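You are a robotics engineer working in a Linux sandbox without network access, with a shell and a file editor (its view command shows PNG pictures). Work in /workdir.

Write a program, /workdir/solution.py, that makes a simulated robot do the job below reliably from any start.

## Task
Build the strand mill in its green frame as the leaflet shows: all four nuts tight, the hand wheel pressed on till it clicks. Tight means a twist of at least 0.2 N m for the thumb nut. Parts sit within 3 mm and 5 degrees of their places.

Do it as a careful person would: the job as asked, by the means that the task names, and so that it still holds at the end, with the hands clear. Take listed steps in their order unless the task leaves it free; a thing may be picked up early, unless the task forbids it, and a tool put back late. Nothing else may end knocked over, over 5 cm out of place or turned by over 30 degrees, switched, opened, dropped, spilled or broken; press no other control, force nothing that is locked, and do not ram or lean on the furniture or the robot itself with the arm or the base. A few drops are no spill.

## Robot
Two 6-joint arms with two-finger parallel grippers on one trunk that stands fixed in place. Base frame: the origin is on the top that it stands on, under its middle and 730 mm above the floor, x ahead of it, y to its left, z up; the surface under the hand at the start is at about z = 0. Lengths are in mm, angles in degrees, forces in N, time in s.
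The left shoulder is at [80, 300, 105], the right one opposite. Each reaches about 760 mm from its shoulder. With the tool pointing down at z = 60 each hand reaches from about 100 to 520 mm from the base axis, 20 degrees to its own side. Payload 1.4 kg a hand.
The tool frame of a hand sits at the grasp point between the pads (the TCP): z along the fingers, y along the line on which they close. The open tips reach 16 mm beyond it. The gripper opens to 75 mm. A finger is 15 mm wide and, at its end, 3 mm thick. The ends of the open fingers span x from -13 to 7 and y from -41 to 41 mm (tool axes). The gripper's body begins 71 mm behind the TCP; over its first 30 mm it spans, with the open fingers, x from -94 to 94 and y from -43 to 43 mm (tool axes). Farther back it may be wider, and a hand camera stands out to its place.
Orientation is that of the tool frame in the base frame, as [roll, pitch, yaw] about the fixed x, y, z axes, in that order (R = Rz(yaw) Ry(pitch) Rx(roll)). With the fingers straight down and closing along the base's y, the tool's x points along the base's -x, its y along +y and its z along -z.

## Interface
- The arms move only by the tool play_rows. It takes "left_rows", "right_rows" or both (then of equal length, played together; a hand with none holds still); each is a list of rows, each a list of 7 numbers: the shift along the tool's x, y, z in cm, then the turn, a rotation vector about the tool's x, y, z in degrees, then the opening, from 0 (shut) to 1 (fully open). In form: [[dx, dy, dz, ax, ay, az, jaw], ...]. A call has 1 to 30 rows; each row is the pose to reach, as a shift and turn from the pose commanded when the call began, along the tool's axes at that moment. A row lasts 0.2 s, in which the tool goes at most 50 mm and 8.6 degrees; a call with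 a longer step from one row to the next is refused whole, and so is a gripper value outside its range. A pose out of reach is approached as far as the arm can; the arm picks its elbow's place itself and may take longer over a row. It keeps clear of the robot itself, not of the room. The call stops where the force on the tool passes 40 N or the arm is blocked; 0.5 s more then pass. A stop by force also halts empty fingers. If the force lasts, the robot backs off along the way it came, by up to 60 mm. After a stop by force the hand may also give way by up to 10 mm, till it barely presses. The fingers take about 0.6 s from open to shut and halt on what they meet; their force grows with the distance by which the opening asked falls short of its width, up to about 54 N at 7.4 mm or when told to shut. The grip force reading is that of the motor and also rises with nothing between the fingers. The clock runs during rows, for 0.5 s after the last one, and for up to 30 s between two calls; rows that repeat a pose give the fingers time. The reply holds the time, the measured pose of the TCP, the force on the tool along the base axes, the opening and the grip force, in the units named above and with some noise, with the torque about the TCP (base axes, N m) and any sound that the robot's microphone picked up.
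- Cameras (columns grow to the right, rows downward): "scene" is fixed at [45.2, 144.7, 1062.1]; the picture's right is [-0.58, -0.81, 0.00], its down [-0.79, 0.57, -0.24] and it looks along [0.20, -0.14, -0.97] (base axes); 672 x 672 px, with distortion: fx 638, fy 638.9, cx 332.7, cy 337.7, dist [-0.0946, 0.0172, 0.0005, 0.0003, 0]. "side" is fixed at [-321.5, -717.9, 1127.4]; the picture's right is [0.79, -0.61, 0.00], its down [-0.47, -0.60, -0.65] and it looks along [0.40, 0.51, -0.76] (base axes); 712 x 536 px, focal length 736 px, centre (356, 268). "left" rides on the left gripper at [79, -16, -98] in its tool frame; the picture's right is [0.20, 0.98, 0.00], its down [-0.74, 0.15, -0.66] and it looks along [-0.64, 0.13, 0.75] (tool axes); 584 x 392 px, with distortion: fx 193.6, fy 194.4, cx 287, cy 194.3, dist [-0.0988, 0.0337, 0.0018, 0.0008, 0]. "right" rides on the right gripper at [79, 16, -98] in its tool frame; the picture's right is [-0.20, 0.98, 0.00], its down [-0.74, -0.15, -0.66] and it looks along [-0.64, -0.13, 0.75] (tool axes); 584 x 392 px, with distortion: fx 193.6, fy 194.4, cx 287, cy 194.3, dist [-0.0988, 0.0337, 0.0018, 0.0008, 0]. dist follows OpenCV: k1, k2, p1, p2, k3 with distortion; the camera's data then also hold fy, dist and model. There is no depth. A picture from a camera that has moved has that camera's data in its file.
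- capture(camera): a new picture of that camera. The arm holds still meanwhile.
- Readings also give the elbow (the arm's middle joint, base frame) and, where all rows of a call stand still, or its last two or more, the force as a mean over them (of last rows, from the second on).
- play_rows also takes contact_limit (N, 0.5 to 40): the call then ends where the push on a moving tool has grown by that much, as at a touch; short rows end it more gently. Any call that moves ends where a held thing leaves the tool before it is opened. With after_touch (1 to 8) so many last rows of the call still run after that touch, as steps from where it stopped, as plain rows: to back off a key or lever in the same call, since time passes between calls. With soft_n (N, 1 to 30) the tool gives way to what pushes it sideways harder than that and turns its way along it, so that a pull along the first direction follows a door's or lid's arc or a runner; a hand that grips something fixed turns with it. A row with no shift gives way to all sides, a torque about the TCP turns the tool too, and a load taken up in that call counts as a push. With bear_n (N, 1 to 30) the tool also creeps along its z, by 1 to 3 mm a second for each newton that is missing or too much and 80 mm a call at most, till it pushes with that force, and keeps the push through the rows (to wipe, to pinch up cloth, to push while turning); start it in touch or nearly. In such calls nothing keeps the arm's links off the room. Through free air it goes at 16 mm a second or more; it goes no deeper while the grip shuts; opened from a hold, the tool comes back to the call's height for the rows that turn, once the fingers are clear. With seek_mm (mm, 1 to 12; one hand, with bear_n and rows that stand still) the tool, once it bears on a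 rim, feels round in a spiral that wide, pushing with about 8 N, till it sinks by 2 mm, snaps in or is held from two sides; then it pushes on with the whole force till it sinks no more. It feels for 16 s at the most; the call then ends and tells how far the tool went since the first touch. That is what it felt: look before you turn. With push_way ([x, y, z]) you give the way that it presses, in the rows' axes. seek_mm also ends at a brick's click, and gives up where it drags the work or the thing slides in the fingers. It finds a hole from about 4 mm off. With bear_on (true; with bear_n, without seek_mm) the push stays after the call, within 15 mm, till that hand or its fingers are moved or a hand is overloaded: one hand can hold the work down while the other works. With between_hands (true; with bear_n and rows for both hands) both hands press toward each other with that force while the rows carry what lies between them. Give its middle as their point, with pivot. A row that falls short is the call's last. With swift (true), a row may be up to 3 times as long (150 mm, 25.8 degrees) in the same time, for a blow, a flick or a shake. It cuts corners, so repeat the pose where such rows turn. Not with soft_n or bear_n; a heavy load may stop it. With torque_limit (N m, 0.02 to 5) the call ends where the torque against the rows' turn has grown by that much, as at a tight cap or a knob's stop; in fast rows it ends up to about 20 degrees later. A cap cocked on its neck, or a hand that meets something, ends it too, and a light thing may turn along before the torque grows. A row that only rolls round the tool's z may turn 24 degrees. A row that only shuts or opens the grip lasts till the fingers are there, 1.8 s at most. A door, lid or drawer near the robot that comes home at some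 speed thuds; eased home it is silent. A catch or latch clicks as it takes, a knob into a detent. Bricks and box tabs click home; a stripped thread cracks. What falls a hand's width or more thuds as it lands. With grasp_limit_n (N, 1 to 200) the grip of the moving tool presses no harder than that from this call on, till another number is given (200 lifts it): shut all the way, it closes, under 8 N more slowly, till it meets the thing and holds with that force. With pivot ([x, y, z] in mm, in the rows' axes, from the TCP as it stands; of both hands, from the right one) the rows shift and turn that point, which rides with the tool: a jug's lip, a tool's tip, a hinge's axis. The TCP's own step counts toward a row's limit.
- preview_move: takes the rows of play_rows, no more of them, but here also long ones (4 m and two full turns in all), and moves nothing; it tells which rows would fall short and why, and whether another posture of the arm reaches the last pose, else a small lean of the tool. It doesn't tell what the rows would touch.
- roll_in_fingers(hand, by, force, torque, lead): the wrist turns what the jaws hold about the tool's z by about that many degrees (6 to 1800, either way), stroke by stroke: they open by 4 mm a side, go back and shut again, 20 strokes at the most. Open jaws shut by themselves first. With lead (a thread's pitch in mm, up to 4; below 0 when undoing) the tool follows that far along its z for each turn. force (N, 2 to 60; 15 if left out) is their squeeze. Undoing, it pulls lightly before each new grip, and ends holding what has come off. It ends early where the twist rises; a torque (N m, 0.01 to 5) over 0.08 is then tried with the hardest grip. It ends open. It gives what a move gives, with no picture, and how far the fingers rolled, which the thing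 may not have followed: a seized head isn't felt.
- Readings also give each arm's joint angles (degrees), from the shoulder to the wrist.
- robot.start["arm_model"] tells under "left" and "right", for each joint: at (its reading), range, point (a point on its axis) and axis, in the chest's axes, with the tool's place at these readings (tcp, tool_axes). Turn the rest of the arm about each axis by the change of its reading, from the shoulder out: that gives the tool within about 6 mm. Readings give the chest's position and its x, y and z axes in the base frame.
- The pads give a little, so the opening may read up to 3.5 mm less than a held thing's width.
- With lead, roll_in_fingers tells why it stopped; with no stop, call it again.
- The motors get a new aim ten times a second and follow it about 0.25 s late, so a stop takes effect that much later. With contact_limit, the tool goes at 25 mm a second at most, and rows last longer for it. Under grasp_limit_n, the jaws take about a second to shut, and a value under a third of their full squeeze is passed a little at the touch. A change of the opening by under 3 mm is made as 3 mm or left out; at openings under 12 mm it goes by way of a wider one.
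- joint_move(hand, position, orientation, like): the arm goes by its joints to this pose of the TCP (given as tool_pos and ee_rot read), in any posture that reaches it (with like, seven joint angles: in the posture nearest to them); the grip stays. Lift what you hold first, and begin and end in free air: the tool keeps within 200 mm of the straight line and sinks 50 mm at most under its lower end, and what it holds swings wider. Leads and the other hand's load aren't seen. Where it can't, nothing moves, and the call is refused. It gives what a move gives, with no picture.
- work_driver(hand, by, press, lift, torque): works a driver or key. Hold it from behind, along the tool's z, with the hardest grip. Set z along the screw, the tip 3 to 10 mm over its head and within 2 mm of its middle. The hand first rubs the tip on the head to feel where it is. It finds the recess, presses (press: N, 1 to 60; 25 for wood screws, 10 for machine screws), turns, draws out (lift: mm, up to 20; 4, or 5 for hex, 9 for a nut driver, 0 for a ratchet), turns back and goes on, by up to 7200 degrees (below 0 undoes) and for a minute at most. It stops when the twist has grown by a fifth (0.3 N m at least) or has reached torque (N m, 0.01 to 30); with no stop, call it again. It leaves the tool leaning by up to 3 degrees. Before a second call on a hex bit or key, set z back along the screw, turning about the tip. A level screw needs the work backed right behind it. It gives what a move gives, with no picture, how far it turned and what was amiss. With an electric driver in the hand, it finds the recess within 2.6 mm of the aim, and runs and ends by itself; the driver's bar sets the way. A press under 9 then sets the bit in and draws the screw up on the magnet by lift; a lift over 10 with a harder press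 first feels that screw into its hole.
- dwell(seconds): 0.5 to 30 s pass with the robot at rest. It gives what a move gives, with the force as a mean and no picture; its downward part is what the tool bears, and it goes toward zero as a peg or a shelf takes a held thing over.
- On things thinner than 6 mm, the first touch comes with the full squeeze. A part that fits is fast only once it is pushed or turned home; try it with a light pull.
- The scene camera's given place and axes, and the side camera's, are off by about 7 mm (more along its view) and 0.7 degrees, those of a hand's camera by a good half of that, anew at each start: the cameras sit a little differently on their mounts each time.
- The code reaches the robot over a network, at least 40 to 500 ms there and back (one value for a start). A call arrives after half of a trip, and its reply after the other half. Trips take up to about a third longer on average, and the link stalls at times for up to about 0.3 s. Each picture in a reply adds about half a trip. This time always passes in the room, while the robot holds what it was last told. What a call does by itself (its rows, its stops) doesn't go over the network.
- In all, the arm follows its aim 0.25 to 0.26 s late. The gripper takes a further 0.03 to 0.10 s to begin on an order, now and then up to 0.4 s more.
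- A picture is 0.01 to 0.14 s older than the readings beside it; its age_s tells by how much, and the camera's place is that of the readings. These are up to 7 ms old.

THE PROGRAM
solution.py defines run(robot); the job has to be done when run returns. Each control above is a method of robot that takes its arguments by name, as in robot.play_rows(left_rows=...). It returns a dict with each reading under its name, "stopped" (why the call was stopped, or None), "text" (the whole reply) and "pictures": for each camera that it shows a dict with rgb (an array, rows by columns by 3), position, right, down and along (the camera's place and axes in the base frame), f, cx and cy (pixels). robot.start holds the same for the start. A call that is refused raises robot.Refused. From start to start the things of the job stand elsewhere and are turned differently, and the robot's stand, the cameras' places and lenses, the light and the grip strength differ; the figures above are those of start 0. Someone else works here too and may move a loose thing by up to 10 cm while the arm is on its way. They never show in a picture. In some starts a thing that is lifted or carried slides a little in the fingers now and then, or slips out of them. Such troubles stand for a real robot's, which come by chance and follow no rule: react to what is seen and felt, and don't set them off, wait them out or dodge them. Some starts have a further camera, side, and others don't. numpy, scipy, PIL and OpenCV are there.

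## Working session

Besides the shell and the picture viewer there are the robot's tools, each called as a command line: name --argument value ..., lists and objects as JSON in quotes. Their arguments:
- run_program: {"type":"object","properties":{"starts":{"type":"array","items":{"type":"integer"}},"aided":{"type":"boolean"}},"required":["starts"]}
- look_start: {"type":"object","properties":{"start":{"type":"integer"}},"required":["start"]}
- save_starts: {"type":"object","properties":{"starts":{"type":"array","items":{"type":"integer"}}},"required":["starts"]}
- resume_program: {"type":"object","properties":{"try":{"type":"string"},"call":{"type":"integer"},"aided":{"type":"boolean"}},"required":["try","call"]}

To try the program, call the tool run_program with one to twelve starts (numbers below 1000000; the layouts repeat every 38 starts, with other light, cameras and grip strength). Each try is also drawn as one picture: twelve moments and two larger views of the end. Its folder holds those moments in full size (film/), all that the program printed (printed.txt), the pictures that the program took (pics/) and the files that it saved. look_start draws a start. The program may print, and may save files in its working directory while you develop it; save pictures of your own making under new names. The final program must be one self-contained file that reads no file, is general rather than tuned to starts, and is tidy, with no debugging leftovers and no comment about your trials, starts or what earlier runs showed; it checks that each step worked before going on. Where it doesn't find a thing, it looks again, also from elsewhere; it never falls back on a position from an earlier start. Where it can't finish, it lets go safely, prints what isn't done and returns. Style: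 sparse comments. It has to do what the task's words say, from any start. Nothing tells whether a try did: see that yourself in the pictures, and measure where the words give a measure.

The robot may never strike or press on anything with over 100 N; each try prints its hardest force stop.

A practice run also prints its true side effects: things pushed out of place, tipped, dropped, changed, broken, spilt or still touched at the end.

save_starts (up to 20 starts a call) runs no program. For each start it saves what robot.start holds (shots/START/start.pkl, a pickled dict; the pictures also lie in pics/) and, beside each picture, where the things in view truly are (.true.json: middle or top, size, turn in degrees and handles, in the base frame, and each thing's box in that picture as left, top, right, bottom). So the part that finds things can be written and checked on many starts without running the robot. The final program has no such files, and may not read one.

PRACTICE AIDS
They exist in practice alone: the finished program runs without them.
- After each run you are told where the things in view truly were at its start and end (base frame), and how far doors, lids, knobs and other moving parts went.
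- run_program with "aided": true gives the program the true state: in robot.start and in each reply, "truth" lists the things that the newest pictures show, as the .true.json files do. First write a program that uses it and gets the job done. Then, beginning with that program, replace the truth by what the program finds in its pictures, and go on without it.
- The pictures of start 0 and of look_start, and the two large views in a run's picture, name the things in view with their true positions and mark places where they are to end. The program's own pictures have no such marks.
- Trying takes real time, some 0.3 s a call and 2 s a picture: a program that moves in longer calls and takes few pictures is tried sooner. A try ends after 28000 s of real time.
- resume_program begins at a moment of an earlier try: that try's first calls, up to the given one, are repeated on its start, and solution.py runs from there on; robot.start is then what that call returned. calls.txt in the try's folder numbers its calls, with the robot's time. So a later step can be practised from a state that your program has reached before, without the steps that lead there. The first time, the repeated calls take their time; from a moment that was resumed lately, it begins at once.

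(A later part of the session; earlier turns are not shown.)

```bash
cd /workdir/dev; cat find.py
```

```text
# ---------------------------------------------------------------- finding things that stand on the table

ASKEW = 14.0
SHEET_LEAN = pose(R=rot(EY * 28))
LEAFLET = [prism([(-6, 0), (195, 0), (195, 30), (150, 272), (136, 272)], -213, 213, "steel", axis=1)]


def placed(solids, T):
    return [Solid(carry(T, s.points), s.paint, s.bevel, placed(s.cuts, T)) for s in solids]


class Holder:
    """A wooden holder with the parts that lie on it at first."""

    def __init__(self, solids, paint, height, parts, span):
        self.solids, self.paint, self.height, self.parts, self.span = solids, paint, height, parts, span
        self.full = solids + [s for kind, T in parts for s in placed(kind.solids, T)]


HOLDERS = (Holder(CRADLE, "red", 25, [(STEEL, pose((-32, 0, 25))), (RED, pose((32, 0, 25)))], 360),
           Holder(STAND, "blue", 55, [(GUIDE, pose((0, 0, 46)))], 180),
           Holder(RACK, "wood", 10, [(BAR, pose((0, y, 18))) for y in pm(29)], 180))


def blobs(shot, paint, z, least, most, allowed):
    """Middles, on the plane z, of patches of a paint that are between so many mm thick; the thickest first."""
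    mask = ((shot.masks[paint] > 0.4) & ~shot.hidden).astype(np.uint8)
    mask = cv2.morphologyEx(mask, cv2.MORPH_CLOSE, np.ones((3, 3), np.uint8))
    depth = cv2.GaussianBlur(cv2.distanceTransform(mask, cv2.DIST_L2, 5), (0, 0), 1)
    rows, columns = np.nonzero((depth == cv2.dilate(depth, np.ones((7, 7)))) & (depth > 1.2))
    points = shot.on_plane(np.c_[columns, rows], z)
    thick = depth[rows, columns] * carry(inv(shot.T), points)[:, 2] / shot.focal[0]
    out = []
    for k in np.argsort(-thick):
        if least < thick[k] < most and allowed(points[k]) and all(norm(points[k] - p) > 14 for p in out):
            out.append(points[k])
    return out


def table_doubt(T, mm=12, degrees=10, loose=1.0):
    """The twists of a thing that stands on the table, or that may be so much looser in its height and tilt."""
    upright = pose(R=T[:3, :3].T)
    return adjoint(upright) @ np.diag([mm, mm, min(2 * loose, 8), 0.5 * loose, 0.5 * loose, degrees])


def guesses(shot, solids, rest, point, yaws, reach, middle=(0, 0, 0)):
    """Level poses near the ray to a point, as (gain, share, pose), by how well they cover their paints."""
    view = inv(shot.T)
    point = shot.on_plane(shot.project(point), carry(rest, middle)[2])
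    pixels = int(reach * shot.focal[0] / max(carry(view, point)[2], 40)) + 2
    for yaw in yaws:
        T = flat(*point[:2], 0, yaw) @ flat(-middle[0], -middle[1]) @ rest
        gain, share, moved = cover(shot, solids, view @ T, pixels)
        anchor = carry(T, middle)
        yield gain, share, shifted(T, shot.on_plane(shot.pixels(carry(moved, middle)), anchor[2]) - anchor)


def settle_on(shot, solids, T, reaches, others=(), loose=1.0):
    """Fits a thing that stands level, or lies askew; the fit gets its pose and a merit."""
    fit = Fit(shot, [(solids, inv(shot.T) @ T)] + list(others), 0, table_doubt(T, loose=loose), reaches)
    fit.place, fit.askew = shot.T @ fit.T, loose == ASKEW
    if not fit.askew:
        spot = shot.on_plane(shot.pixels(fit.T[:3, 3]), T[2, 3])
        fit.place = pose(spot, rot(EZ * rotvec(fit.place @ inv(T))[2]) @ T[:3, :3])
    fit.gain, fit.share, _ = cover(shot, solids, fit.T, 0)
    fit.merit = fit.count * (1 - 0.12 / max(fit.score, 0.12)) * ramp(fit.share, 0, 0.15)
    return fit


def best_fit(shot, solids, rest, points, yaws, reach, tries=3, others=(), loose=1.0, middle=(0, 0, 0)):
    starts = []
    for _, share, T in sorted((g for p in points for g in guesses(shot, solids, rest, p, yaws, reach, middle)),
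                              key=lambda g: -g[0]):
        if share > 0.05 and len(starts) < tries and all(
                norm(T[:3, 3] - S[:3, 3]) > 25 or 20 < norm(rotvec(T @ inv(S))) % 180 < 160 or yaws[-1] > 180
                and norm(rotvec(T @ inv(S))) > 20 for S in starts):
            starts.append(T)
    if solids is STEEL.solids:  # its bright stripe may pass for an edge
        starts += [T @ pose(EX * x) for T in starts[:2] for x in pm(7)]
    near = starts and shot.focal[0] > 0.7 * norm(starts[0][:3, 3] - shot.T[:3, 3])
    reaches = (6, 4, 3, 2) if near or len(solids) > 2 else (3, 2, 2)
    fits = [settle_on(shot, solids, T, (8,) * (loose == ASKEW) + reaches, others, loose) for T in starts]
    return max(fits, key=lambda f: f.merit, default=None)


def leaflet_merit(shot, places):
    """The leaflet shows as three rows of four pictures with clear gutters; places are rows of x, y and heading."""
    marks = carry(SHEET_LEAN, [(0, y + dy, z + dz) for y in (-151, -50, 50, 151) for z in (36, 124, 212)
                               for dy, dz in ((0, 0), (-46, 5), (46, 5), (0, 45))])
    light = cv2.GaussianBlur(shot.rgb.mean(2), (0, 0), 1.5)
    paper = cv2.morphologyEx(light, cv2.MORPH_CLOSE, np.ones((51, 51), np.uint8))
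    ink = cv2.GaussianBlur(np.clip(1 - light / (paper + 0.01), 0, 0.4), (0, 0), 2.5)
    out = []
    for part in np.array_split(places, len(places) // 2000 + 1):
        c, s = np.cos(np.radians(part[:, 2:])), np.sin(np.radians(part[:, 2:]))
        p = np.stack([part[:, :1] + c * marks[:, 0] - s * marks[:, 1], part[:, 1:2] + s * marks[:, 0] + c * marks[:, 1],
                      marks[:, 2] + 0 * c], -1)
        uv = shot.project(p)
        column, row = np.clip(uv.round().astype(int), 0, shot.size - 1).transpose(2, 0, 1)
        seen = (shot.shows(uv) & ~shot.hidden[row, column]).reshape(len(p), 12, 4)
        dark = ink[row, column].reshape(len(p), 12, 4)
        gutter = (dark * seen)[..., 1:].sum(2) / np.maximum(seen[..., 1:].sum(2), 1)
        out.append((np.clip(dark[..., 0] - gutter - 0.08, -0.12, 0.12) * seen[..., 0] * (seen.sum(2) > 2)).sum(1))
    return np.concatenate(out)


def find_leaflet(shots):
    places = np.mgrid[70:330:12, -330:330:12, -28:29:7].reshape(3, -1).T.astype(float)
    places = places[np.argsort(-sum(leaflet_merit(shot, places) for shot in shots))[:20]]
    places = (places[:, None] + np.mgrid[-8:9:4, -8:9:4, -4:5:2].reshape(3, -1).T).reshape(-1, 3)
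    merits = sum(leaflet_merit(shot, places) for shot in shots)
    x, y, yaw = places[merits.argmax()]
    return flat(x, y, 0, yaw), merits.max()


def find_holder(shot, holder, allowed):
    points = blobs(shot, holder.paint, holder.height, 2.5, 36, allowed)
    middle = next((s.middle for s in holder.full if s.paint == holder.paint and holder.paint != "wood"), np.zeros(3))
    return best_fit(shot, holder.full, np.eye(4), points[:8], range(0, holder.span, 15), 35, middle=middle, loose=2)


# For each paint: the height and least and most thickness of its patches, and the paints that look like it.
PATCHES = {"brass": (13, 4, 22, ("wood", "brown")), "black": (12, 5, 22, ("steel",)), "brown": (25, 10, 36, ("wood", "brass")),
           "red": (15, 7, 22, ()), "blue": (5, 8, 28, ()), "steel": (8, 0, 0, PAINTS)}


def busy_spots(shot, z, allowed, count=14):
    """Places on the plane z with the most edges round them that nothing known accounts for."""
    busy = cv2.GaussianBlur(norm(shot.edges, axis=2) ** 3 * ~shot.hidden, (0, 0), 8)
    rows, columns = np.nonzero((busy == cv2.dilate(busy, np.ones((9, 9)))) & (busy > 0.04))
    out = []
    for point in shot.on_plane(np.c_[columns, rows], z)[np.argsort(-busy[rows, columns])]:
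        if len(out) < count and allowed(point) and all(norm(point - p) > 30 for p in out):
            out.append(point)
    return out


def unchanged(shot, earlier):
    """Where two shots of a fixed camera both show the same, for some way round."""
    change = np.abs(cv2.GaussianBlur(shot.rgb - earlier.rgb, (0, 0), 1)).max(2) > 0.1
    return cv2.dilate(np.uint8(change | shot.hidden | earlier.hidden), np.ones((13, 13), np.uint8)) == 0


def ribbed(shot, T):
    """How much the light changes across the upper face of a standing brass block, given in the camera."""
    up = np.sign(inv(T)[2, 3])
    points = np.array([[(x, y, 13 * up) for y in (-3, 0, 3)] for x in np.arange(-6.5, 7)])
    light = shot.colours(shot.pixels(carry(T, points.reshape(-1, 3))).reshape(-1, 3, 2)).mean((1, 2))
    return np.ptp(light) / light.mean()


def weigh(shot, fit, kind, odds):
    fit.kind, fit.odds, fit.merit = kind, odds, fit.merit * odds
    if kind is BRASS and abs(fit.place[2, 2]) > 0.9 and (ribbed(shot, fit.T) > 0.25) != (fit.place[2, 2] > 0):
        fit.merit *= 0.3
    return fit


def plausible(fit, astray):
    if fit.kind.paint == "steel":
        return fit.score > 0.17 and fit.share > 0.35
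    return fit.score > (0.2 if fit.kind is BRASS else 0.35 if fit.kind is WHEEL else 0.42 if astray else 0.6) and fit.share > 0.12


def identify(shot, kinds, point, reach, things, tumbled=False, hunches=()):
    """Fits of the part at a point among known things, the likeliest first."""
    fits, others = [], [(solids, inv(shot.T) @ T) for solids, T in things]
    room = Room([(solids, T, 0.0) for solids, T in things])
    nearest = min(hull(solids).distance(carry(inv(T), point)[None], 200) for solids, T in things)
    for kind in kinds:
        usual = 2 if kind is BRASS else 1
        ways = [(rest, 1.0, 1.0 if k < usual else 0.6 if kind is BAR else 0.85) for k, rest in enumerate(kind.rests) if tumbled or k < usual]
        if tumbled and nearest < kind.size + 5:
            ways += [(shifted(rest, EZ * 11), ASKEW, odds ** 3 * 0.85) for rest, _, odds in ways]
        for rest, loose, odds in ways:
            fit = best_fit(shot, kind.solids, rest, [point], kind.yaws(rest, 15 if kind.size < 35 else 10), reach, 4, others, loose)
            if fit:
                gap = room.distance(kind.solids, fit.place[None])[0]
                fits.append((kind, odds * (1 - 0.6 * tumbled * (ramp(gap, 3, 7) + ramp(gap, -1.5, -3))), fit))
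        for T in (T for other, T in hunches if other is kind):
            if norm(np.cross(T[:3, 3] - shot.T[:3, 3], unit(point - shot.T[:3, 3]))) < reach + kind.size:
                T = shot.T @ cover(shot, kind.solids, inv(shot.T) @ T, 8)[2]
                fits.append((kind, 0.95, settle_on(shot, kind.solids, T, (6, 4, 3, 2), others, ASKEW)))
    for kind, odds, fit in fits:
        weigh(shot, fit, kind, odds)
    return sorted((fit for _, _, fit in fits), key=lambda f: -f.merit)
```

```bash
cd /workdir/dev; cat job.py
```

```text
# ---------------------------------------------------------------- taking a part and setting it in

TIGHT, NUT_OPENING = 0.2, 38.0


class Handler(Planner):
    def locate(self, arm, part, shot, reach=14):
        """Fits a loose part near where it is thought to be."""
        solids, view = part.kind.solids, inv(shot.T)
        if part.holder:
            self.locate_holder(arm, part.holder, shot, reach)
        others, steel = arm.in_view() + self.around(shot, [part]), part.kind.paint == "steel"
        near, wide = (table_doubt(part.T, *size, loose=6 * part.askew) for size in ((2, 2), (12, 10)))
        tries = [(near, None)] * bool(part.holder or reach <= 5)
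        if not part.holder:
            tries += [] if steel else [(wide, cover(shot, solids, view @ part.T, reach)[2])]
            tries += [(wide, None)]
        for doubt, start in tries:
            before = arm.tool  #D
            fit = arm.sight(shot, solids, part.T, others, (4, 3, 2, 2), doubt, start, 0.17 if steel else 0.3)
            print('  locate %s %.2f a%.2f n%.0f s%.1f' % (part.kind.name, fit.score, fit.agree, fit.count, fit.surprise), fit.good, self.robot.n, untwist(inv(part.T) @ fit.place)[[0, 1, 5]], untwist(inv(before) @ arm.tool))  #D
            NOTE('locate', shot, fit)  #D
            if fit.good:
                part.T = fit.place
                return True
        return False

    def locate_holder(self, arm, holder, shot, reach):
        T, parts = self.holders[holder], [p for p in self.parts if p.holder is holder]
        solids = holder.solids + [s for p in parts for s in placed(p.kind.solids, inv(T) @ p.T)]
        start = cover(shot, solids, inv(shot.T) @ T, reach)[2] if reach > 14 else None
        fit = arm.sight(shot, solids, T, arm.in_view(), (7, 5, 3, 2, 2), table_doubt(T, reach / 4, 1, 0), start, 0.25)
        print('  holder %.2f a%.2f n%.0f s%.1f' % (fit.score, fit.agree, fit.count, fit.surprise), fit.good, untwist(inv(T) @ fit.place)[[0, 1, 5]])  #D
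        NOTE('holder', shot, fit)  #D
        if fit.good:
            self.holders[holder] = fit.place
            for part in parts:
                part.T = fit.place @ inv(T) @ part.T

    def recognise(self, part, shots, fits):
        """Makes out what a loose part is and how it lies; fits are those of the earlier shots."""
        shot, point = shots[-1], part.T[:3, 3]
        new = self.make_out(shot, part.kind, point, 22, part.astray, [part])
        if not part.astray and not (new and new[0].score > (0.2 if part.kind.paint == "steel" else 0.5)):
            part.astray = True
            new = self.make_out(shot, part.kind, point, 22, True, [part])
        same = settle_on(shot, part.kind.solids, part.T, (8, 6, 4, 3, 2), self.around(shot, [part]), ASKEW if part.askew else 1.0)
        for fit in new[:4] + [weigh(shot, same, part.kind, 1.1 if part.sure else 0.6)]:
            fit.tried = {shot: fit}
            fits.append(fit)
        for fit, other in itertools.product(fits, shots):
            if other not in fit.tried:
                again = settle_on(other, fit.kind.solids, fit.place, (4, 3, 2), self.around(other, [part]), ASKEW if fit.askew else 1.0)
                fit.tried[other] = weigh(other, again, fit.kind, fit.odds * (max(fit.kind.apart(fit.place, again.place)) < 12))
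        fits.sort(key=lambda fit: -sum(f.merit for f in fit.tried.values()))
        print('  recognise', self.robot.n, [(f.kind.name[:5] + '*' * f.askew, ' '.join('%.2f/%.0f' % (g.score, g.merit) for g in f.tried.values()), '%.1f' % f.place[2, 2]) for f in fits[:3]])  #D
        if not any(plausible(f, True) or f.score > 0.35 for f in fits[0].tried.values()):
            return False
        best = fits[0].tried[shot]
        part.kind, part.T, part.askew = best.kind, best.place, best.askew
        self.parts = [p for p in self.parts if p is part or p.state != "loose" or norm(p.T[:3, 3] - part.T[:3, 3]) > 15]
        return len(shots) > part.astray

    def inspect(self, arm, part):
        """Looks at a part and its neighbours from near by; a part that is not there is forgotten."""
        shots, fits = [], []
        for shot in self.views(arm, part.T[:3, 3], 190, 3):
            shots.append(shot)
            if (part.holder or self.recognise(part, shots, fits)) and self.locate(arm, part, shot, 25 if part.holder else 4):
                part.seen_by, part.sure = arm, True
                self.lost_at = self.lost_at if self.missing() or not part.astray else None
                return self.review(shot)
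        self.forget(part)
        if not part.sure:
            self.mirages.append(part.T[:3, 3])
        for shot in shots:
            self.review(shot)

    def see_grip(self, arm, shot, slid=False):
        """Fits the held part; a free fit is believed only where it is clearly the better one."""
        solids, T = arm.part.kind.solids, inv(arm.lens) @ arm.grip
        others = arm.in_view(False) + self.around(shot)
        axes = adjoint(inv(arm.grip))
        fit, moved, turned = (Fit(shot, [(solids, T)] + others, 0, axes @ np.diag(doubt), reaches) for doubt, reaches in (
            ((1, 0.2, 1, 0.2, 0.3, 0.2), (3, 2, 2)), ((5, 0.3, 5, 0.3, 0.5, 0.3), (9, 6, 4, 3, 2, 2)),
            ((5, 0.3, 5, 0.6, 6, 0.6), (9, 6, 4, 3, 2, 2))))
        free = turned if turned.count > 1.12 * moved.count else moved
        print('  grip %.2f n%.0f s%.1f' % (fit.score, fit.count, fit.surprise), self.robot.n, untwist(arm.lens @ fit.T @ inv(arm.grip)), 'free %.2f n%.0f' % (free.score, free.count), untwist(arm.lens @ free.T @ inv(arm.grip)))  #D
        if free.count > 1.3 * fit.count + 5 or slid and free.count > fit.count:
            fit = free
            say('slid', arm.part.kind.name, self.robot.n, untwist(arm.lens @ free.T @ inv(arm.grip)))  #D
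        NOTE('grip', shot, fit)  #D
        arm.grip = arm.lens @ fit.T
        return fit.score > 0.25

    def pick(self, move):
        arm, part = move.arm, move.part
        part.seen_by, arm.trying = None, part.T @ move.grasp
        self.use(arm)
        self.travel(arm, shifted(part.T @ move.grasp, EZ * LIFT), move.gap)
        for height, within, reach in ((LIFT, 0, 14), (20, 1.5, 5), (0, 1.0, 3)):
            if within and norm(arm.reach(shifted(part.T @ move.grasp, EZ * height), within)[:3]) > 4:
                raise Trouble(f"the {arm.name} hand does not get to the {part.kind.name}")
            if not self.locate(arm, part, self.hide(arm.look(), arm), reach) and height:
                raise Trouble(f"the {part.kind.name} is not where it was")
        arm.set_jaw(0, 3, grasp_limit_n=200)
        print('  gap', arm.gap, move.width, arm.reply[arm.name + '_finger_force'])  #D
        if not -4.5 < arm.gap - move.width < 2:
            part.astray = not part.holder
            raise Trouble(f"the fingers did not get hold of the {part.kind.name}")
        grip = inv(arm.tool) @ part.T
        across = move.grip[1, :3]
        skew = np.degrees(np.cross(grip[:3, :3] @ across, EY))
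        arm.grip = pose((grip[0, 3], move.grip[1, 3], grip[2, 3]), rot(skew) @ grip[:3, :3])
        arm.part, arm.width, arm.trying = part, move.width, None
        part.state, part.holder, part.astray, part.askew = "held", None, False, False
        arm.slide(shifted(arm.tool, EZ * LIFT))
        self.see_grip(arm, arm.look(), norm(skew) > 6)

    def push_aside(self, part, arm, start, shift, gap):
        """Slides a part along the table with the fingertips."""
        part.seen_by, arm.trying, start = None, start, shifted(start, -part.T[:3, 3])
        self.use(arm)
        self.travel(arm, shifted(start, part.T[:3, 3] + EZ * LIFT), gap)
        for height in (12, 0):
            self.locate(arm, part, self.hide(arm.look(), arm), 5)
            if norm(arm.reach(shifted(start, part.T[:3, 3] + EZ * height), 1.5)[:3]) > 5:
                raise Trouble(f"the {arm.name} hand does not get behind the {part.kind.name}")
        part.T, part.astray = shifted(part.T, shift), True
        end = shifted(start, part.T[:3, 3] + 6 * unit(shift))
        arm.refuge = end[:3, 3] + EZ * LIFT, -EZ
        arm.slide(end, 5)
        say('pushed', part.kind.name, arm.name, shift, untwist(inv(end) @ arm.tool), arm.force, self.robot.n)  #D
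        arm.slide(shifted(end, -8 * unit(shift) + EZ * 3))
        arm.slide(shifted(arm.tool, EZ * LIFT))
        arm.trying = None

    def let_go(self, arm, width, state):
        part = arm.part
        arm.set_jaw(min(75, width), 3)
        part.T, part.state, arm.part, arm.trying = arm.tool @ arm.grip, state, None, None

    def set_down(self, move):
        arm, part = move.arm, move.part
        self.travel(arm, shifted(move.T, EZ * LIFT) @ inv(arm.grip))
        self.see_grip(arm, arm.look())
        arm.reach(shifted(move.T, EZ * 8) @ inv(arm.grip), 1.5)
        for height in range(3, -14, -2):
            arm.slide(shifted(move.T, EZ * height) @ inv(arm.grip), 4)
            if (arm.tool @ arm.grip)[2, 3] - move.T[2, 3] - height > 2.5:
                break
        arm.slide(shifted(move.T, EZ * (height + 1.5)) @ inv(arm.grip), 4)
        say('set down', part.kind.name, move.T[:2, 3], height, self.robot.n)  #D
        self.let_go(arm, arm.width + 4, "loose")
        arm.set_jaw(opening(arm.width))
        part.shifts += 1
        part.T, part.astray = move.rest, part.kind.turnover(move.rest, part.kind.rests[0]) > 5 or not np.allclose(move.T, move.rest)
        arm.slide(shifted(arm.tool, EZ * LIFT))

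    def hover(self, move, height, within):
        """Holds the part so far out from its seat, and looks at both, till they are in line."""
        arm, goal = move.arm, move.seat.out(move.T, height)
        for _ in range(4):
            miss = arm.reach(goal @ inv(arm.grip), within)
            shot = self.hide(arm.look(), arm)
            seen = self.sight_frame(arm, shot), self.see_grip(arm, shot)
            if not all(seen): say('unsure over', move.seat.name, seen, self.robot.n)  #D
            off = untwist(inv(goal) @ arm.tool @ arm.grip)
            print('  hover', height, miss, '->', untwist(pose(-goal[:3, 3]) @ arm.tool @ arm.grip @ inv(goal) @ pose(goal[:3, 3])))  #D
            if np.abs(off).max() < 2.5 * within:
                return
            if norm(off[3:]) > 4 and self.with_grip(move).cost == np.inf:
                raise Trouble(f"the {arm.part.kind.name} has slid too far in the fingers")

    def with_grip(self, move):
        """The rest of a move, given how the part lies in the hand."""
        arm = move.arm
        return Move(move.part, None, Ends(arm, self.room(arm), move.part.kind, move.T, move.seat, True))

    def press(self, arm, seat, T, height, pace=4):
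        """Asks for the held part to come so near its seat; gives how far it trails."""
        goal = seat.out(T, height)
        arm.slide(goal @ inv(arm.grip), pace)
        lag = goal[:3, 3] - (arm.tool @ arm.grip)[:3, 3]
        print('  press %.1f' % height, 'lag', lag, 'force', arm.force, self.robot.n)  #D
        return lag

    def feel_in(self, arm, seat, T):
        """Pecks at the seat's mouth, always at the likeliest place left, till the part goes in; gives the seat as felt."""
        spots = np.mgrid[-5:5.1:0.5, -5:5.1:0.5].reshape(2, -1).T @ (EX, np.cross(seat.way, EX))
        chance, offset, lead = np.exp(-(norm(spots, axis=1) / 2.2) ** 2), np.zeros(3), np.zeros(3)
        for _ in range(18):
            path = []
            for height in seat.mouth - np.arange(-1, 12, 2.5):
                lag = self.press(arm, seat, shifted(T, offset + lead), height)
                behind = lag @ seat.way
                met = offset + lead - lag + seat.way * behind
                if seat.mouth - height - behind > (3.3 if seat.kind is NUT else 6):
                    return shifted(T, met)
                path = [met] if behind < 1.2 else path + [met]
                if behind < 1.2 and height > seat.mouth - 2:
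                    lead = np.clip(lead + 0.8 * (offset - met), -3, 3)
                if behind > 2.5 and height < seat.mouth:
                    break
            chance *= 1 - 0.9 * np.exp(-(norm(spots[:, None] - np.array(path), axis=2).min(1) / 1.2) ** 2)
            chance *= 1 - 0.3 * np.exp(-norm(spots - offset, axis=1) ** 2)
            say('peck', seat.name, offset[[0, 1 + (seat.kind is WHEEL)]], met[[0, 1 + (seat.kind is WHEEL)]], '%.1f' % (height + behind - seat.mouth), self.robot.n)  #D
            offset = spots[chance.argmax()]
            arm.slide(seat.out(shifted(T, offset + lead), seat.mouth + 5) @ inv(arm.grip), 8)
        raise Trouble(f"the {seat.name} does not go in")

    def approach(self, move):
        """Brings the part to its seat and into the mouth; gives the seat as felt."""
        arm, seat = move.arm, move.seat
        arm.trying = move.T @ inv(arm.grip)
        self.travel(arm, seat.out(move.T, seat.clear) @ inv(arm.grip), way=seat.way)
        self.hover(move, seat.clear, 1.5)
        if seat.clear > seat.mouth + 30:
            self.hover(move, seat.clear - 10, 1.0)
        self.hover(move, seat.mouth + 5, 0.7)
        arm.sounds.clear()
        felt = self.feel_in(arm, seat, move.T)
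        print(seat.name, arm.name, 'felt', felt[:3, 3] - move.T[:3, 3], self.robot.n)  #D
        return felt

    def leave_in(self, move, width, distance):
        """Lets go of a part in its seat and draws the hand back."""
        arm, seat = move.arm, move.seat
        self.let_go(arm, width, "placed")
        seat.part, move.part.T = move.part, seat.out(move.T, seat.stop)
        arm.slide(seat.out(arm.tool, distance))

    def insert(self, move):
        arm, seat = move.arm, move.seat
        felt, low = self.approach(move), move.fall or -2
        rocks = [3 * EY, -3 * EY, 3 * EX, -3 * EX]
        for height in np.linspace(seat.mouth - 10, low, max(seat.mouth - 11 - int(low), 0) // 8 + 2)[1:]:
            behind = self.press(arm, seat, felt, height, 8) @ seat.way
            while rocks and behind > 3.5 and height + behind > seat.fall + 6:
                rocked = pose(felt[:3, 3], rot(rocks.pop(0)) @ felt[:3, :3])
                behind = self.press(arm, seat, rocked, height) @ seat.way
                say('rocked', seat.name, len(rocks), '%.0f %.1f' % (height, behind), self.robot.n)  #D
                felt = rocked if behind < 3 else felt
            if behind > 4.5:
                break
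        if behind > 3:
            self.press(arm, seat, felt, height + behind - 1)
            if height + behind > seat.fall + 6:
                raise Trouble(f"the {seat.name} jams on its way in")
        self.leave_in(move, arm.width + 6, seat.clear - max(low, 0))
        self.confirm(arm, seat)
        seat.done = True

    def confirm(self, arm, seat):
        """Makes sure, from where the hand is or else from other sides, that the part is where it should be by now."""
        part = seat.part
        for shot in itertools.chain([self.hide(arm.look(), arm)], self.views(arm, part.T[:3, 3], 190, 2)):
            self.sight_frame(arm, shot)
            doubt = adjoint(pose(R=part.T[:3, :3].T)) @ np.diag([*(0.5 + 3 * np.abs(seat.way)), 0.5, 0.5, 0.5])
            scene = [(part.kind.solids, inv(shot.T) @ part.T)] + arm.in_view() + self.around(shot, [part])
            fit = Fit(shot, scene, 0, doubt, (5, 3, 2, 2))
            off = (shot.T @ fit.T)[:3, 3] - part.T[:3, 3]
            print('  check', seat.name, '%.2f a%.2f n%.0f' % (fit.score, fit.agree, fit.count), off, self.robot.n)  #D
            NOTE('check', shot, fit)  #D
            if fit.score > 0.25 and fit.count > 10 and -3 < off @ seat.way < 4 + seat.stop:
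                return
            say('doubt', seat.name, '%.2f n%.0f' % (fit.score, fit.count), off, self.robot.n)  #D
        seat.part, part.state, part.astray, part.askew = None, "loose", True, True
        raise Trouble(f"the {seat.name} is not in its place")

    # ------------------------------------------------------------ the nuts

    def stroke(self, arm, seat):
        """The longest clockwise turn of the hand round a stud, as a row of poses."""
        room, centre = self.room(arm, [seat.part]), seat.T[:3, 3] + EZ * 5
        bearing = np.degrees(np.arctan2(*(centre - arm.foot[:3, 3])[1::-1]))
        options = []
        for forward in range(0, 46, 5):
            tools = np.array([pose(centre, lean(bearing + swing, forward)) @ pose(EZ * (PAD - TIP))
                              for swing in np.arange(120, -121, -7.5)])
            fine = leeway(arm.solve(tools, rough=True)) > 9
            for z in (0, 20):
                fine &= room.clearance(arm, shifted(tools, EZ * z), NUT_OPENING) > 1.5
            for good, run in itertools.groupby(range(len(tools)), fine.__getitem__):
                run = list(run)
                spare = max(0, len(run) - 19) // 2
                if good:
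                    options.append((min(len(run), 19) - forward / 8, tools[run[spare:spare + 19]]))
        return max(options, key=lambda option: option[0], default=(0, []))[1]

    def tighten(self, seat):
        """Runs a nut down its stud, stroke by stroke, till the wrist feels well over the twist asked for."""
        arm, tools = max(((arm, self.stroke(arm, seat)) for arm in self.arms),
                         key=lambda option: len(option[1]) + 6 * (not option[0].is_parked()))
        if len(tools) < 5:
            raise Trouble(f"there is no room to turn the {seat.name}")
        self.use(arm)
        print('stroke', seat.name, arm.name, len(tools), 'lean %.0f' % np.degrees(np.arccos(-tools[0][2, 2])))  #D
        self.travel(arm, shifted(tools[0], EZ * 20), NUT_OPENING)
        self.confirm(arm, seat)
        self.travel(arm, shifted(tools[0], EZ * 20), NUT_OPENING)
        arm.reach(tools[0], 1.0)
        idle, twists, snug = [0.0], [0.0], False
        for count in range(9 * 48 // (len(tools) - 1)):
            arm.set_jaw(0, grasp_limit_n=32 if len(twists) < 12 else 200)
            if not 21 < arm.gap < 28:
                raise Trouble(f"the fingers missed the {seat.name}")
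            qs, at = arm.solve(shifted(tools, -EZ)) + arm.trim, 0
            if not snug:
                snug = arm.follow(qs, torque_limit=0.2) or arm.torque[2] - np.median(idle) > 0.2
                at = norm(qs - arm.q, axis=1).argmin()
                idle += [arm.torque[2]] * (not snug)
                print('  stroke', count, at, arm.gap, arm.force, arm.torque, (arm.tool @ pose(EZ * 10))[:3, 3] - seat.T[:3, 3], self.robot.n)  #D
            while snug and at + 1 < len(qs):
                at += 1
                arm.follow(qs[at:at + 1])
                twists.append(arm.torque[2] - np.median(idle))
                print('  twist', at, arm.gap, arm.force, arm.torque, (arm.tool @ pose(EZ * 10))[:3, 3] - seat.T[:3, 3], self.robot.n)  #D
                if min(twists[-2:]) > 1.8 * TIGHT or (np.array(twists) > 1.6 * TIGHT).sum() > 5:
                    print('tight after', count, 'strokes', np.array(twists[-5:]), 'idle %.2f' % np.median(idle), self.robot.n)  #D
                    arm.set_jaw(NUT_OPENING)
                    arm.slide(shifted(arm.tool, EZ * 30))
                    seat.part.T = seat.T
                    self.confirm(arm, seat)
                    seat.done = True
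                    return
            snug = snug and (twists[-1] > 0.15 or len(twists) < 4)
            if count == 0:
                self.sight_frame(arm, self.hide(arm.look(), arm))
            arm.set_jaw(NUT_OPENING)
            arm.follow(arm.solve(tools[at::-1]) + arm.trim)
        raise Trouble(f"the {seat.name} does not get tight")

    def set_nut(self, move):
        felt = self.approach(move)
        for height in (3.5, 5.5):
            self.press(move.arm, move.seat, felt, height)
        self.leave_in(move, NUT_OPENING, 20)

    # ------------------------------------------------------------ the wheel

    def press_on(self, move):
        """Slides the wheel on, then pushes along the shaft, harder and harder, till it clicks."""
        arm, seat = move.arm, move.seat

        def clicked():
            return any("snap" in sound or "click" in sound for sound in arm.sounds)

        felt = self.approach(move)
        for height in range(4, -9, -2):
            if self.press(arm, seat, felt, height) @ seat.way > 2.5 or clicked():
                break
        q = arm.solve(shifted(arm.tool, seat.way))
        for push in np.arange(3, 36, 2.5):
            if clicked() or norm(arm.force) > 35:
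                break
            arm.follow([q + arm.trim + levers(q, seat.way @ arm.foot[:3, :3]) * push / STIFFNESS], 6)
            print('  push', push, arm.force, arm.torque, (arm.tool @ arm.grip)[:3, 3] - move.T[:3, 3], arm.sounds, self.robot.n)  #D
        print('wheel', arm.sounds, arm.force, 'push', push, (arm.tool @ arm.grip)[:3, 3] - move.T[:3, 3])  #D
        arm.follow([arm.q + arm.trim], 6)
        if not clicked():
            raise Trouble("the hand wheel does not click")
        self.leave_in(move, opening(arm.width), seat.clear)
        seat.part.T, seat.done = move.T, True


# ---------------------------------------------------------------- the job

class Job(Handler):
    def __init__(self, robot):
        super().__init__(robot)
        self.steps, self.sought = seats(), None

    def loose(self):
        return [p for p in self.parts if p.state == "loose" and p.kind is self.empty[0].kind]

    def look_for_parts(self):
        kind = self.empty[0].kind
        if self.missing() and self.sought != (self.missing(), kind in self.missing()) or not self.loose():
            self.search(kind)
            self.sought = self.missing(), kind in self.missing()
        if not self.loose():
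            self.fallen.add(kind)
            self.mirages, self.lost_at = [], None
            raise Trouble(f"no {kind.name} is to be seen")

    def adopt(self, part):
        """Counts a part that has dropped into its seat as set in."""
        for seat in self.empty:
            T = seat.out(seat.T, seat.stop)
            distance, angle = part.kind.apart(part.T, T)
            if seat.kind is part.kind is not WHEEL and distance < 4.5 and angle < 12:
                part.T, part.state, seat.part = T, "placed", part
                say('adopted', seat.name, distance, angle)  #D

    def fetch(self):
        """Takes one step toward holding a part for an empty seat; gives the move once it is held."""
        self.look_for_parts()
        for part in self.parts:
            if part.state == "loose" and part.astray and not part.seen_by:
                self.inspect(self.nearest_arm(part.T[:3, 3]), part)
                return self.adopt(part) if part.seen_by else None
        move = self.plan(self.loose(), self.empty)
        seen = [p for p in self.loose() if p.seen_by]
        if seen and move.part not in seen:
            other = self.plan(seen, self.empty)
            move = other if other.cost < move.cost + 6 else move
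        for part in self.loose():
            if move.cost > 80 and self.squeeze == 6 and part.seen_by and not part.holder and not part.askew:
                cost, *push = self.nudge(part)
                print('nudge', cost, move.cost)  #D
                if cost + 20 < move.cost:
                    return self.push_aside(part, *push)
        if move.cost == np.inf:
            self.squeeze = min(self.squeeze + 3, 6)
            for part in self.loose():
                part.seen_by, part.astray = None, not part.holder
            raise Trouble(f"there is no way to take a {self.empty[0].kind.name}")
        print('plan', move.part.kind.name, move.part.T[:3, 3], move.arm.name, move.seat and move.seat.name, '%.0f' % move.cost, move.fall)  #D
        if move.part.seen_by is not move.arm:
            return self.inspect(move.arm, move.part)
        self.pick(move)
        self.squeeze = 0.0
        return self.with_grip(move)

    def advance(self, step):
        """Does the next thing that a step of the leaflet needs."""
        self.empty = [seat for seat in step if not seat.part]
        for seat in step:
            if seat.part and not seat.done:
                if seat.kind is NUT:
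                    return self.tighten(seat)
                self.confirm(self.nearest_arm(seat.T[:3, 3]), seat)
                seat.done = True
                return
        move = None if self.held() else self.fetch()
        if not self.held():
            return
        if move is None:
            move = self.relay(self.held(), self.empty)
        if move.cost == np.inf:
            move = self.plan([self.held()], self.empty)
        if move.cost == np.inf:
            raise Trouble("there is no way to put down what the hand holds")
        if move.seat:
            {NUT: self.set_nut, WHEEL: self.press_on}.get(move.part.kind, self.insert)(move)
        else:
            self.set_down(move)

    def held(self):
        return next((arm.part for arm in self.arms if arm.part), None)

    def recover(self):
        """Frees the hands after a trouble, and notes what was lost or did not work."""
        for arm in self.arms:
            if arm.part and not arm.holds():
                arm.part.T = arm.tool @ arm.grip
                self.forget(arm.part)
                arm.part = self.sought = None
            elif arm.trying is not None:
                arm.snags.append(arm.trying)
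            arm.trying = None
            if not arm.part and arm.jaw == 0 and arm.gap > 2:
                arm.set_jaw(min(75, arm.gap + 12))
            arm.back_out()

    def build(self):
        for step in self.steps:
            troubles, shaken = 0, False
            for _ in range(60):
                if all(seat.done for seat in step):
                    break
                try:
                    if shaken:
                        self.recover()
                    shaken = False
                    self.advance(step)
                except (Trouble, ValueError, cv2.error) as trouble:
                    say('TROUBLE', self.robot.n, str(trouble)[:90])  #D
                    if not isinstance(trouble, Trouble): say(traceback.format_exc()[-400:])  #D
                    troubles, shaken = troubles + 1, True
                    if troubles > 10:
                        raise trouble
                if not shaken and not self.held():  #D
                    mark(self, 'done')  #D
            else:
                raise Trouble(f"the {step[0].kind.name} takes too many tries")

    def stand_down(self):
        """Puts down what a hand holds and folds the arms away."""
        for _ in range(3):
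            with contextlib.suppress(Trouble):
                self.recover()
                if self.held():
                    move = self.relay(self.held(), [], onward=False)
                    if move.cost < np.inf:
                        self.set_down(move)
                return self.use(None)


def run(robot):
    job = Job(robot)
    try:
        job.survey()
        job.build()
    except Exception as trouble:
        print("Gave up:", trouble)
    job.stand_down()
    undone = [seat.name for step in job.steps for seat in step if not seat.done]
    print("Not done: " + ", ".join(undone) if undone else "The strand mill is built.")
```

```bash
cd /workdir/dev; cat arm.py; cat room.py
```

```text
# ---------------------------------------------------------------- one arm

class Trouble(Exception):
    """A step did not go as it should."""


class Barred(Trouble):
    """The robot would not take the arm all the way."""


class Arm:
    """Moves an arm in the mill's axes, and learns from its pictures how the hand differs from its readings."""

    # Doubt in: the foot, the hand on its flange, what is left over nearby; per joint offset, sag, gain and play.
    DOUBT = np.array([(16, 16, 6, 0.8, 0.8, 1.5), (1.5, 1.5, 1.5, 0.4, 0.4, 0.7), (0.5, 0.5, 0.5, 0.15, 0.15, 0.15),
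                      (1, 2, 2, 2, 2, 2), (0, 0.25, 0.3, 0.4, 1.5, 0), (0.2, 1, 0.4, 0.4, 1, 0.2),
                      (0.04, 0.02, 0.02, 0.02, 0.04, 0.02)], float).ravel()
    USUAL = np.array([0, 10, 0, -30, 0, 0.0])

    def __init__(self, robot, name):
        self.robot, self.name, self.side = robot, name, 1 if name == "left" else -1
        x, y, _ = np.add(robot.start["arm_model"][name]["point"][0], robot.start["chest position"])
        self.base = self.origin = flat(x, y)
        self.x, self.P = np.zeros(42), np.diag(self.DOUBT ** 2)
        self.x[[36, 40]] = -0.07
        self.q, self.play, self.trim = None, np.zeros(6), np.zeros(6)
        self.part = self.grip = self.width = self.refuge = self.trying = None
        self.sounds, self.snags = [], []
        self.parked = np.array([62.0 * self.side, -5, -25, -19, 0, 0])
        self.note(robot.start)
        self.aim, self.jaw = self.read, self.gap
        shot = Shot(robot.start["pictures"][name])
        self.lens = self.listed_lens = inv(self.read) @ shot.T
        self.find_fingers(shot)

    def find_fingers(self, shot):
        T = inv(self.lens)
        scene = [(placed(FINGERS[-1][:3], pose(-EY * self.gap / 2)) + placed(FINGERS[1][:3], pose(EY * self.gap / 2)), T),
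                 ([box((-94, 4), pm(60), (-101, -60), "finger")], T)]
        fit = Fit(shot, scene, 0, adjoint(self.listed_lens) @ spread(4, 0.4), (16, 10, 6, 4, 3, 2, 2), inv(self.listed_lens))
        print(self.name, 'fingers %.2f' % fit.score, inv(fit.T)[:3, 3] - self.listed_lens[:3, 3])  #D
        if fit.score > 0.3:
            self.lens = inv(fit.T)

    def note(self, reply):
        self.reply, self.gap = reply, reply[self.name + "_finger_gap"]
        self.force = np.array(reply.get(self.name + "_mean force", reply[self.name + "_ft_force"]), float)
        self.sounds += [reply["heard"]] if reply.get("heard") else []
        self.torque = np.array(reply[self.name + "_wrist_torque"], float)
        turned = Rotation.from_euler("xyz", reply[self.name + "_ee_rot"], degrees=True).as_matrix()
        self.moved_to(pose(reply[self.name + "_tool_pos"], turned))

    def moved_to(self, read):
        q = joints(inv(self.base) @ read)
        if self.q is not None:
            step = q - self.q
            self.play = np.clip(self.play + np.sign(step) * np.maximum(np.abs(step) - 0.06, 0) / 0.08, -1, 1)
            keep = np.ones(42)
            keep[12:18] = np.exp(-norm(step) / 25)
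            self.x *= keep
            self.P = self.P * np.outer(keep, keep) + np.diag((1 - keep ** 2) * self.DOUBT ** 2)
        self.read, self.q = read, q

    def bend(self, q, x):
        """What to add to read joint angles."""
        offset, sag, gain, play = np.moveaxis(x[..., 18:].reshape(*x.shape[:-1], 4, 6), -2, 0)
        torque = gravity(q, self.part.kind.mass if self.part else 0) - (0, 8, 5.5, 0.3, 0, 0)
        return offset + sag * torque + gain * np.radians(q - self.USUAL) + play * self.play

    def tool_for(self, x):
        return self.origin @ twist(x[..., :6]) @ chain(self.q + self.bend(self.q, x))[..., 6, :, :] @ twist(
            x[..., 6:12] + x[..., 12:18])

    @property
    def tool(self):
        return self.tool_for(self.x)

    @property
    def foot(self):
        return self.origin @ twist(self.x[:6])

    def solve(self, tools, rough=False):
        """The readings at which the hand would truly be in these poses."""
        true = joints(inv(self.foot) @ tools @ inv(twist(self.x[6:12] + self.x[12:18])))
        if rough:
            return true - self.x[18:24] - self.x[30:36] * np.radians(true - self.USUAL)
        return true - self.bend(true - self.bend(true, self.x), self.x)

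    def body(self, parked=False):
        links = self.foot @ chain(self.parked if parked else joints(inv(self.foot) @ self.tool))
        return [(LIMBS[k], links[k]) for k in range(5)] + hand_scene(links[6], self.gap) + [(WRIST, links[6])]

    def run(self, qs, jaws=None, **options):
        """Plays one row for each set of joint angles."""
        jaws = np.full(len(qs), self.jaw) if jaws is None else jaws
        poses = self.base @ chain(qs)[:, 6]
        for k in range(0, len(poses), 30):
            steps = untwist(inv(self.aim) @ poses[k:k + 30]) * (0.1, 0.1, 0.1, 1, 1, 1)
            rows = np.c_[steps, np.clip(np.array(jaws[k:k + 30]) / 75, 0, 1)]
            try:
                self.note(self.robot.play_rows(**{self.name + "_rows": rows.tolist()}, **options))
            except self.robot.Refused as refusal:
                raise Trouble(f"the {self.name} arm refused a move: {refusal}") from refusal
            self.aim, self.jaw = poses[k:k + 30][-1], jaws[k:k + 30][-1]
            stopped = self.reply["stopped"]
            if stopped:
                self.aim, self.trim = self.read, np.zeros(6)
                if "torque_limit" in options and "torque" in stopped:
                    return True
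                raise Trouble(f"the {self.name} arm {stopped}")
            if np.abs(steps).max() > 0.01 and any("out of reach" in key for key in self.reply):
                self.aim_here()
                raise Barred(f"the {self.name} arm fell short")
            if self.part and self.jaw == 0 and not self.holds():
                raise Trouble(f"the {self.part.kind.name} slipped out")
        return False

    def aim_here(self):
        """Makes the pose where the hand is the commanded one."""
        self.aim, self.trim = self.read, np.zeros(6)
        position, orientation, like = (self.reply[f"{self.name}_{key}"] for key in ("tool_pos", "ee_rot", "joint angles"))
        with contextlib.suppress(self.robot.Refused):
            self.note(self.robot.joint_move(hand=self.name, position=position, orientation=orientation, like=like))

    def follow(self, qs, pace=42, **options):
        """Goes along a line of joint angles at so many mm a row, and more gently near its ends."""
        qs = np.vstack([joints(inv(self.base) @ self.aim), np.clip(qs, LOWEST - (0, 20, 10, 0, 0, 0) + 0.3, HIGHEST - 0.3)])
        qs = np.vstack([qs[0]] + [np.linspace(a, b, int(np.abs(b - a).max()) + 2)[1:] for a, b in zip(qs, qs[1:])])
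        tools = chain(qs)[:, 6]
        steps = untwist(inv(tools[:-1]) @ tools[1:])
        length, angle = norm(steps[:, :3], axis=1), norm(steps[:, 3:], axis=1)
        gone = np.cumsum(length + angle)
        speed = np.minimum(pace, 6 + 0.7 * np.minimum(gone, gone[-1] - gone))
        clock = np.r_[0, np.cumsum(np.maximum(length / speed, angle / np.minimum(8, speed / 2)) + 1e-6)]
        ticks = np.linspace(0, clock[-1], int(clock[-1]) + 2)[1:]
        rows = np.column_stack([np.interp(ticks, clock, column) for column in qs.T])
        return self.run(np.vstack([rows, rows[-1]]), **options)

    def slide(self, goal, pace=20, **options):
        """Moves the hand straight to a pose."""
        start = self.tool
        step = untwist(inv(start) @ goal)
        shares = np.linspace(0, 1, int(norm(step) / 8) + 2)[1:, None]
        return self.follow(self.solve(start @ twist(step * shares)) + self.trim, pace, **options)

    def reach(self, goal, within=1.0, tries=4, pace=20):
        """Slides to a pose and makes up for what the joints lack; gives what is left."""
        for k in range(tries):
            try:
                self.slide(goal, pace)
            except Barred:
                say('barred', self.robot.n, untwist(inv(goal) @ self.tool))  #D
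                return untwist(inv(goal) @ self.tool)
            miss = untwist(inv(goal) @ self.tool)
            if max(norm(miss[:3]), norm(miss[3:]) * 0.7) < within or k == tries - 1:
                return miss
            self.trim = np.clip(self.trim + 0.7 / (1 + k / 2) * (self.solve(goal) - self.q), -3, 3)

    def set_jaw(self, gap, rows=2, **options):
        return self.run(np.tile(joints(inv(self.base) @ self.aim), (rows, 1)), np.full(rows, float(gap)), **options)

    def own_room(self, q, gap):
        """How far the hand stays from where the robot bars it: round each foot and round its own upper arm."""
        links, span = chain(q), 2 * abs(self.base[1, 3])
        points = np.array([(0, 1, 7), (0, -1, 7), (78, -20 * self.side, -136), (-29, 0, -67)])
        points = carry(links[..., 6, :, :], points + np.multiply.outer(gap, np.outer((0.5, -0.5, 0, 0), EY)))
        upper = carry(inv(links[..., 1, :, :]), points)
        points[..., 1] = (points[..., 1] + span / 2) % span - span / 2
        rods = ((upper, EZ * 9, EZ * 264, 11), (points, EZ * 0, EZ * 116, 0), (points, (0, -85, 23), (0, 85, 23), 18))
        return np.min([norm(p - np.clip(p, lo, hi), axis=-1) + thin - (71, 71, 82, 129) for p, lo, hi, thin in rods], (0, -1))

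    def qualms(self, tools):
        """A cost for poses near those that have given trouble."""
        return sum(12 * (norm(tools[..., :3, 3] - snag[:3, 3], axis=-1) < 25)
                   * ramp((tools[..., :3, :3] * snag[:3, :3]).sum((-1, -2)), 2.7, 3) for snag in self.snags)

    def is_parked(self):
        return np.abs(self.q - self.parked).max() < 10

    def holds(self):
        return self.gap > min(self.width - 4.5, self.width / 2)

    def back_out(self):
        """Draws the hand back, the way it went in, to where it last was free."""
        if self.refuge:
            point, way = self.refuge
            depth = (self.tool[:3, 3] - point) @ way
            if depth > 2:
                self.slide(shifted(self.tool, -way * depth), 10)

    def look(self):
        shot = Shot(self.robot.capture(camera=self.name)["pictures"][self.name])
        self.moved_to(shot.T @ inv(self.listed_lens))
        shot.T = self.tool @ self.lens
        return shot

    def in_view(self, held=True):
        """What of the hand, and in it, the camera sees."""
        T = inv(self.lens)
        return hand_scene(T, self.gap) + ([(self.part.kind.solids, T @ self.grip)] if self.part and held else [])

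    def sight(self, shot, solids, T, others, reaches, free=np.zeros((6, 1)), start=None, least=0.3):
        """Fits a thing, free to have the given twists, and learns from it; the fit gets the thing's pose."""
        def seen(x, at):
            return inv(self.tool_for(x) @ self.lens) @ at

        expected = seen(self.x, T)
        H = untwist(inv(expected) @ seen(self.x + 0.01 * np.eye(42), T)).T / 0.01
        noise = spread(0.25, 0.08) ** 2
        S = H @ self.P @ H.T + free @ free.T + noise
        fit = Fit(shot, [(solids, expected if start is None else start)] + list(others), 0,
                  np.linalg.cholesky(S), reaches, expected)
        fit.place = shot.T @ fit.T
        fit.good = fit.score > (least / 2.5 if fit.agree > 0.6 else least) and fit.count > 12 and fit.surprise < 9
        if fit.good:
            pull, x = np.zeros(6), self.x
            for _ in range(3):
                fit.place = T @ twist(free @ free.T @ pull)
                pull += np.linalg.solve(S, untwist(inv(seen(x, fit.place)) @ fit.T) - noise @ pull)
                x = self.x + self.P @ H.T @ pull
            info = fit.info * min(1, 80 / fit.count)
            gain = self.P @ H.T
            self.x, self.P = x, self.P - gain @ info @ inv(np.eye(6) + S @ info) @ gain.T
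            self.P = (self.P + self.P.T) / 2
            shot.T = self.tool @ self.lens
        return fit

# ---------------------------------------------------------------- keeping clear

class Hull:
    """Convex solids as planes, corners and points along their edges."""

    def __init__(self, solids, spacing=8):
        self.planes = [np.c_[s.normals, -s.offsets].astype(np.float32) for s in solids]
        self.corners = np.vstack([s.points for s in solids])
        self.lo, self.hi = self.corners.min(0), self.corners.max(0)
        self.wires = {fine: wire(solids, spacing * (1 if fine else 2.5)) for fine in (False, True)}

    def distance(self, points, horizon):
        """For each set of points, how near it comes."""
        flatted = points.reshape(-1, 3)
        near = np.flatnonzero(((flatted > self.lo - horizon) & (flatted < self.hi + horizon)).all(1))
        out = np.full(len(flatted), horizon, np.float32)
        if len(near):
            lifted = np.vstack([flatted[near].T, np.ones(len(near))]).astype(np.float32)
            out[near] = np.minimum(np.min([(planes @ lifted).max(0) for planes in self.planes], 0), horizon)
        return out.reshape(points.shape[:-1]).min(-1)


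# The wall behind the table, what hangs on it, and the neighbouring tables' things.
BEYOND = [[box((385, 600), pm(900), (0, 700))], [box((60, 600), pm(900), (560, 700))]] + [
    [box(pm(600), (s * 740, s * 900), (0, 240))] for s in (-1, 1)]
HULLS = {}


def hull(solids):
    if id(solids) not in HULLS:
        HULLS[id(solids)] = solids, Hull(solids, 4 if solids in FINGERS.values() else 20 if solids in LIMBS else 8)
    return HULLS[id(solids)][1]


class Room:
    """The table and a list of (solids, pose, room to leave) as obstacles. Care, from 1 down, scales the room that the
    arm wants, and how much wider than a part the fingers open."""
    HORIZON = 24

    def __init__(self, items, floor=0.0, care=1.0):
        self.floor, self.care, self.play = floor, care, 3 + 13 * care
        self.items = [(hull(solids), inv(T), pad) for solids, T, pad in items]
        corners = [carry(T, hull(solids).corners) for solids, T, _ in items]
        self.corners = corners
        self.lo = np.array([c.min(0) - pad for c, (_, _, pad) in zip(corners, items)])
        self.hi = np.array([c.max(0) + pad for c, (_, _, pad) in zip(corners, items)])

    def distance(self, solids, poses, fine=True, want=0):
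        """How much room, over what it wants, a body has in each pose."""
        body, horizon = hull(solids), self.HORIZON + want
        cloud = carry(poses, body.wires[fine])
        out = np.minimum(cloud[..., 2].min(1) - self.floor, horizon)
        lo, hi = cloud.min(1)[:, None] - horizon, cloud.max(1)[:, None] + horizon
        near = ((self.lo < hi) & (self.hi > lo)).all(2)
        for k in np.flatnonzero(near.any(0)):
            (other, into, pad), rows = self.items[k], near[:, k]
            out[rows] = np.min([out[rows], other.distance(carry(into, cloud[rows]), horizon + pad) - pad,
                                body.distance(carry(inv(poses[rows]), self.corners[k]), horizon + pad) - pad], 0)
        return out - want

    def clearance(self, arm, tools, gap, held=None, fine=True, enough=-np.inf):
        """The room that the arm has at each tool pose; held is (solids, pose in the tool)."""
        tools = np.reshape(tools, (-1, 4, 4))
        links = arm.foot @ chain(joints(inv(arm.foot) @ tools))
        bodies = [(PALM, tools, 3), (WRIST, tools, 6)]
        bodies += [(FINGERS[side], tools @ pose(EY * side * gap / 2), 0) for side in (-1, 1)]
        bodies += [(LIMBS[k], links[:, k], 10) for k in (3, 2)] + ([(held[0], tools @ held[1], 0)] if held else [])
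        room = np.full(len(tools), float(self.HORIZON))
        for solids, poses, want in bodies:
            room = np.minimum(room, self.distance(solids, poses, fine, want * self.care))
            if np.any(room < enough):
                return room
        return np.minimum(room, arm.own_room(arm.solve(tools, rough=True), gap))
```

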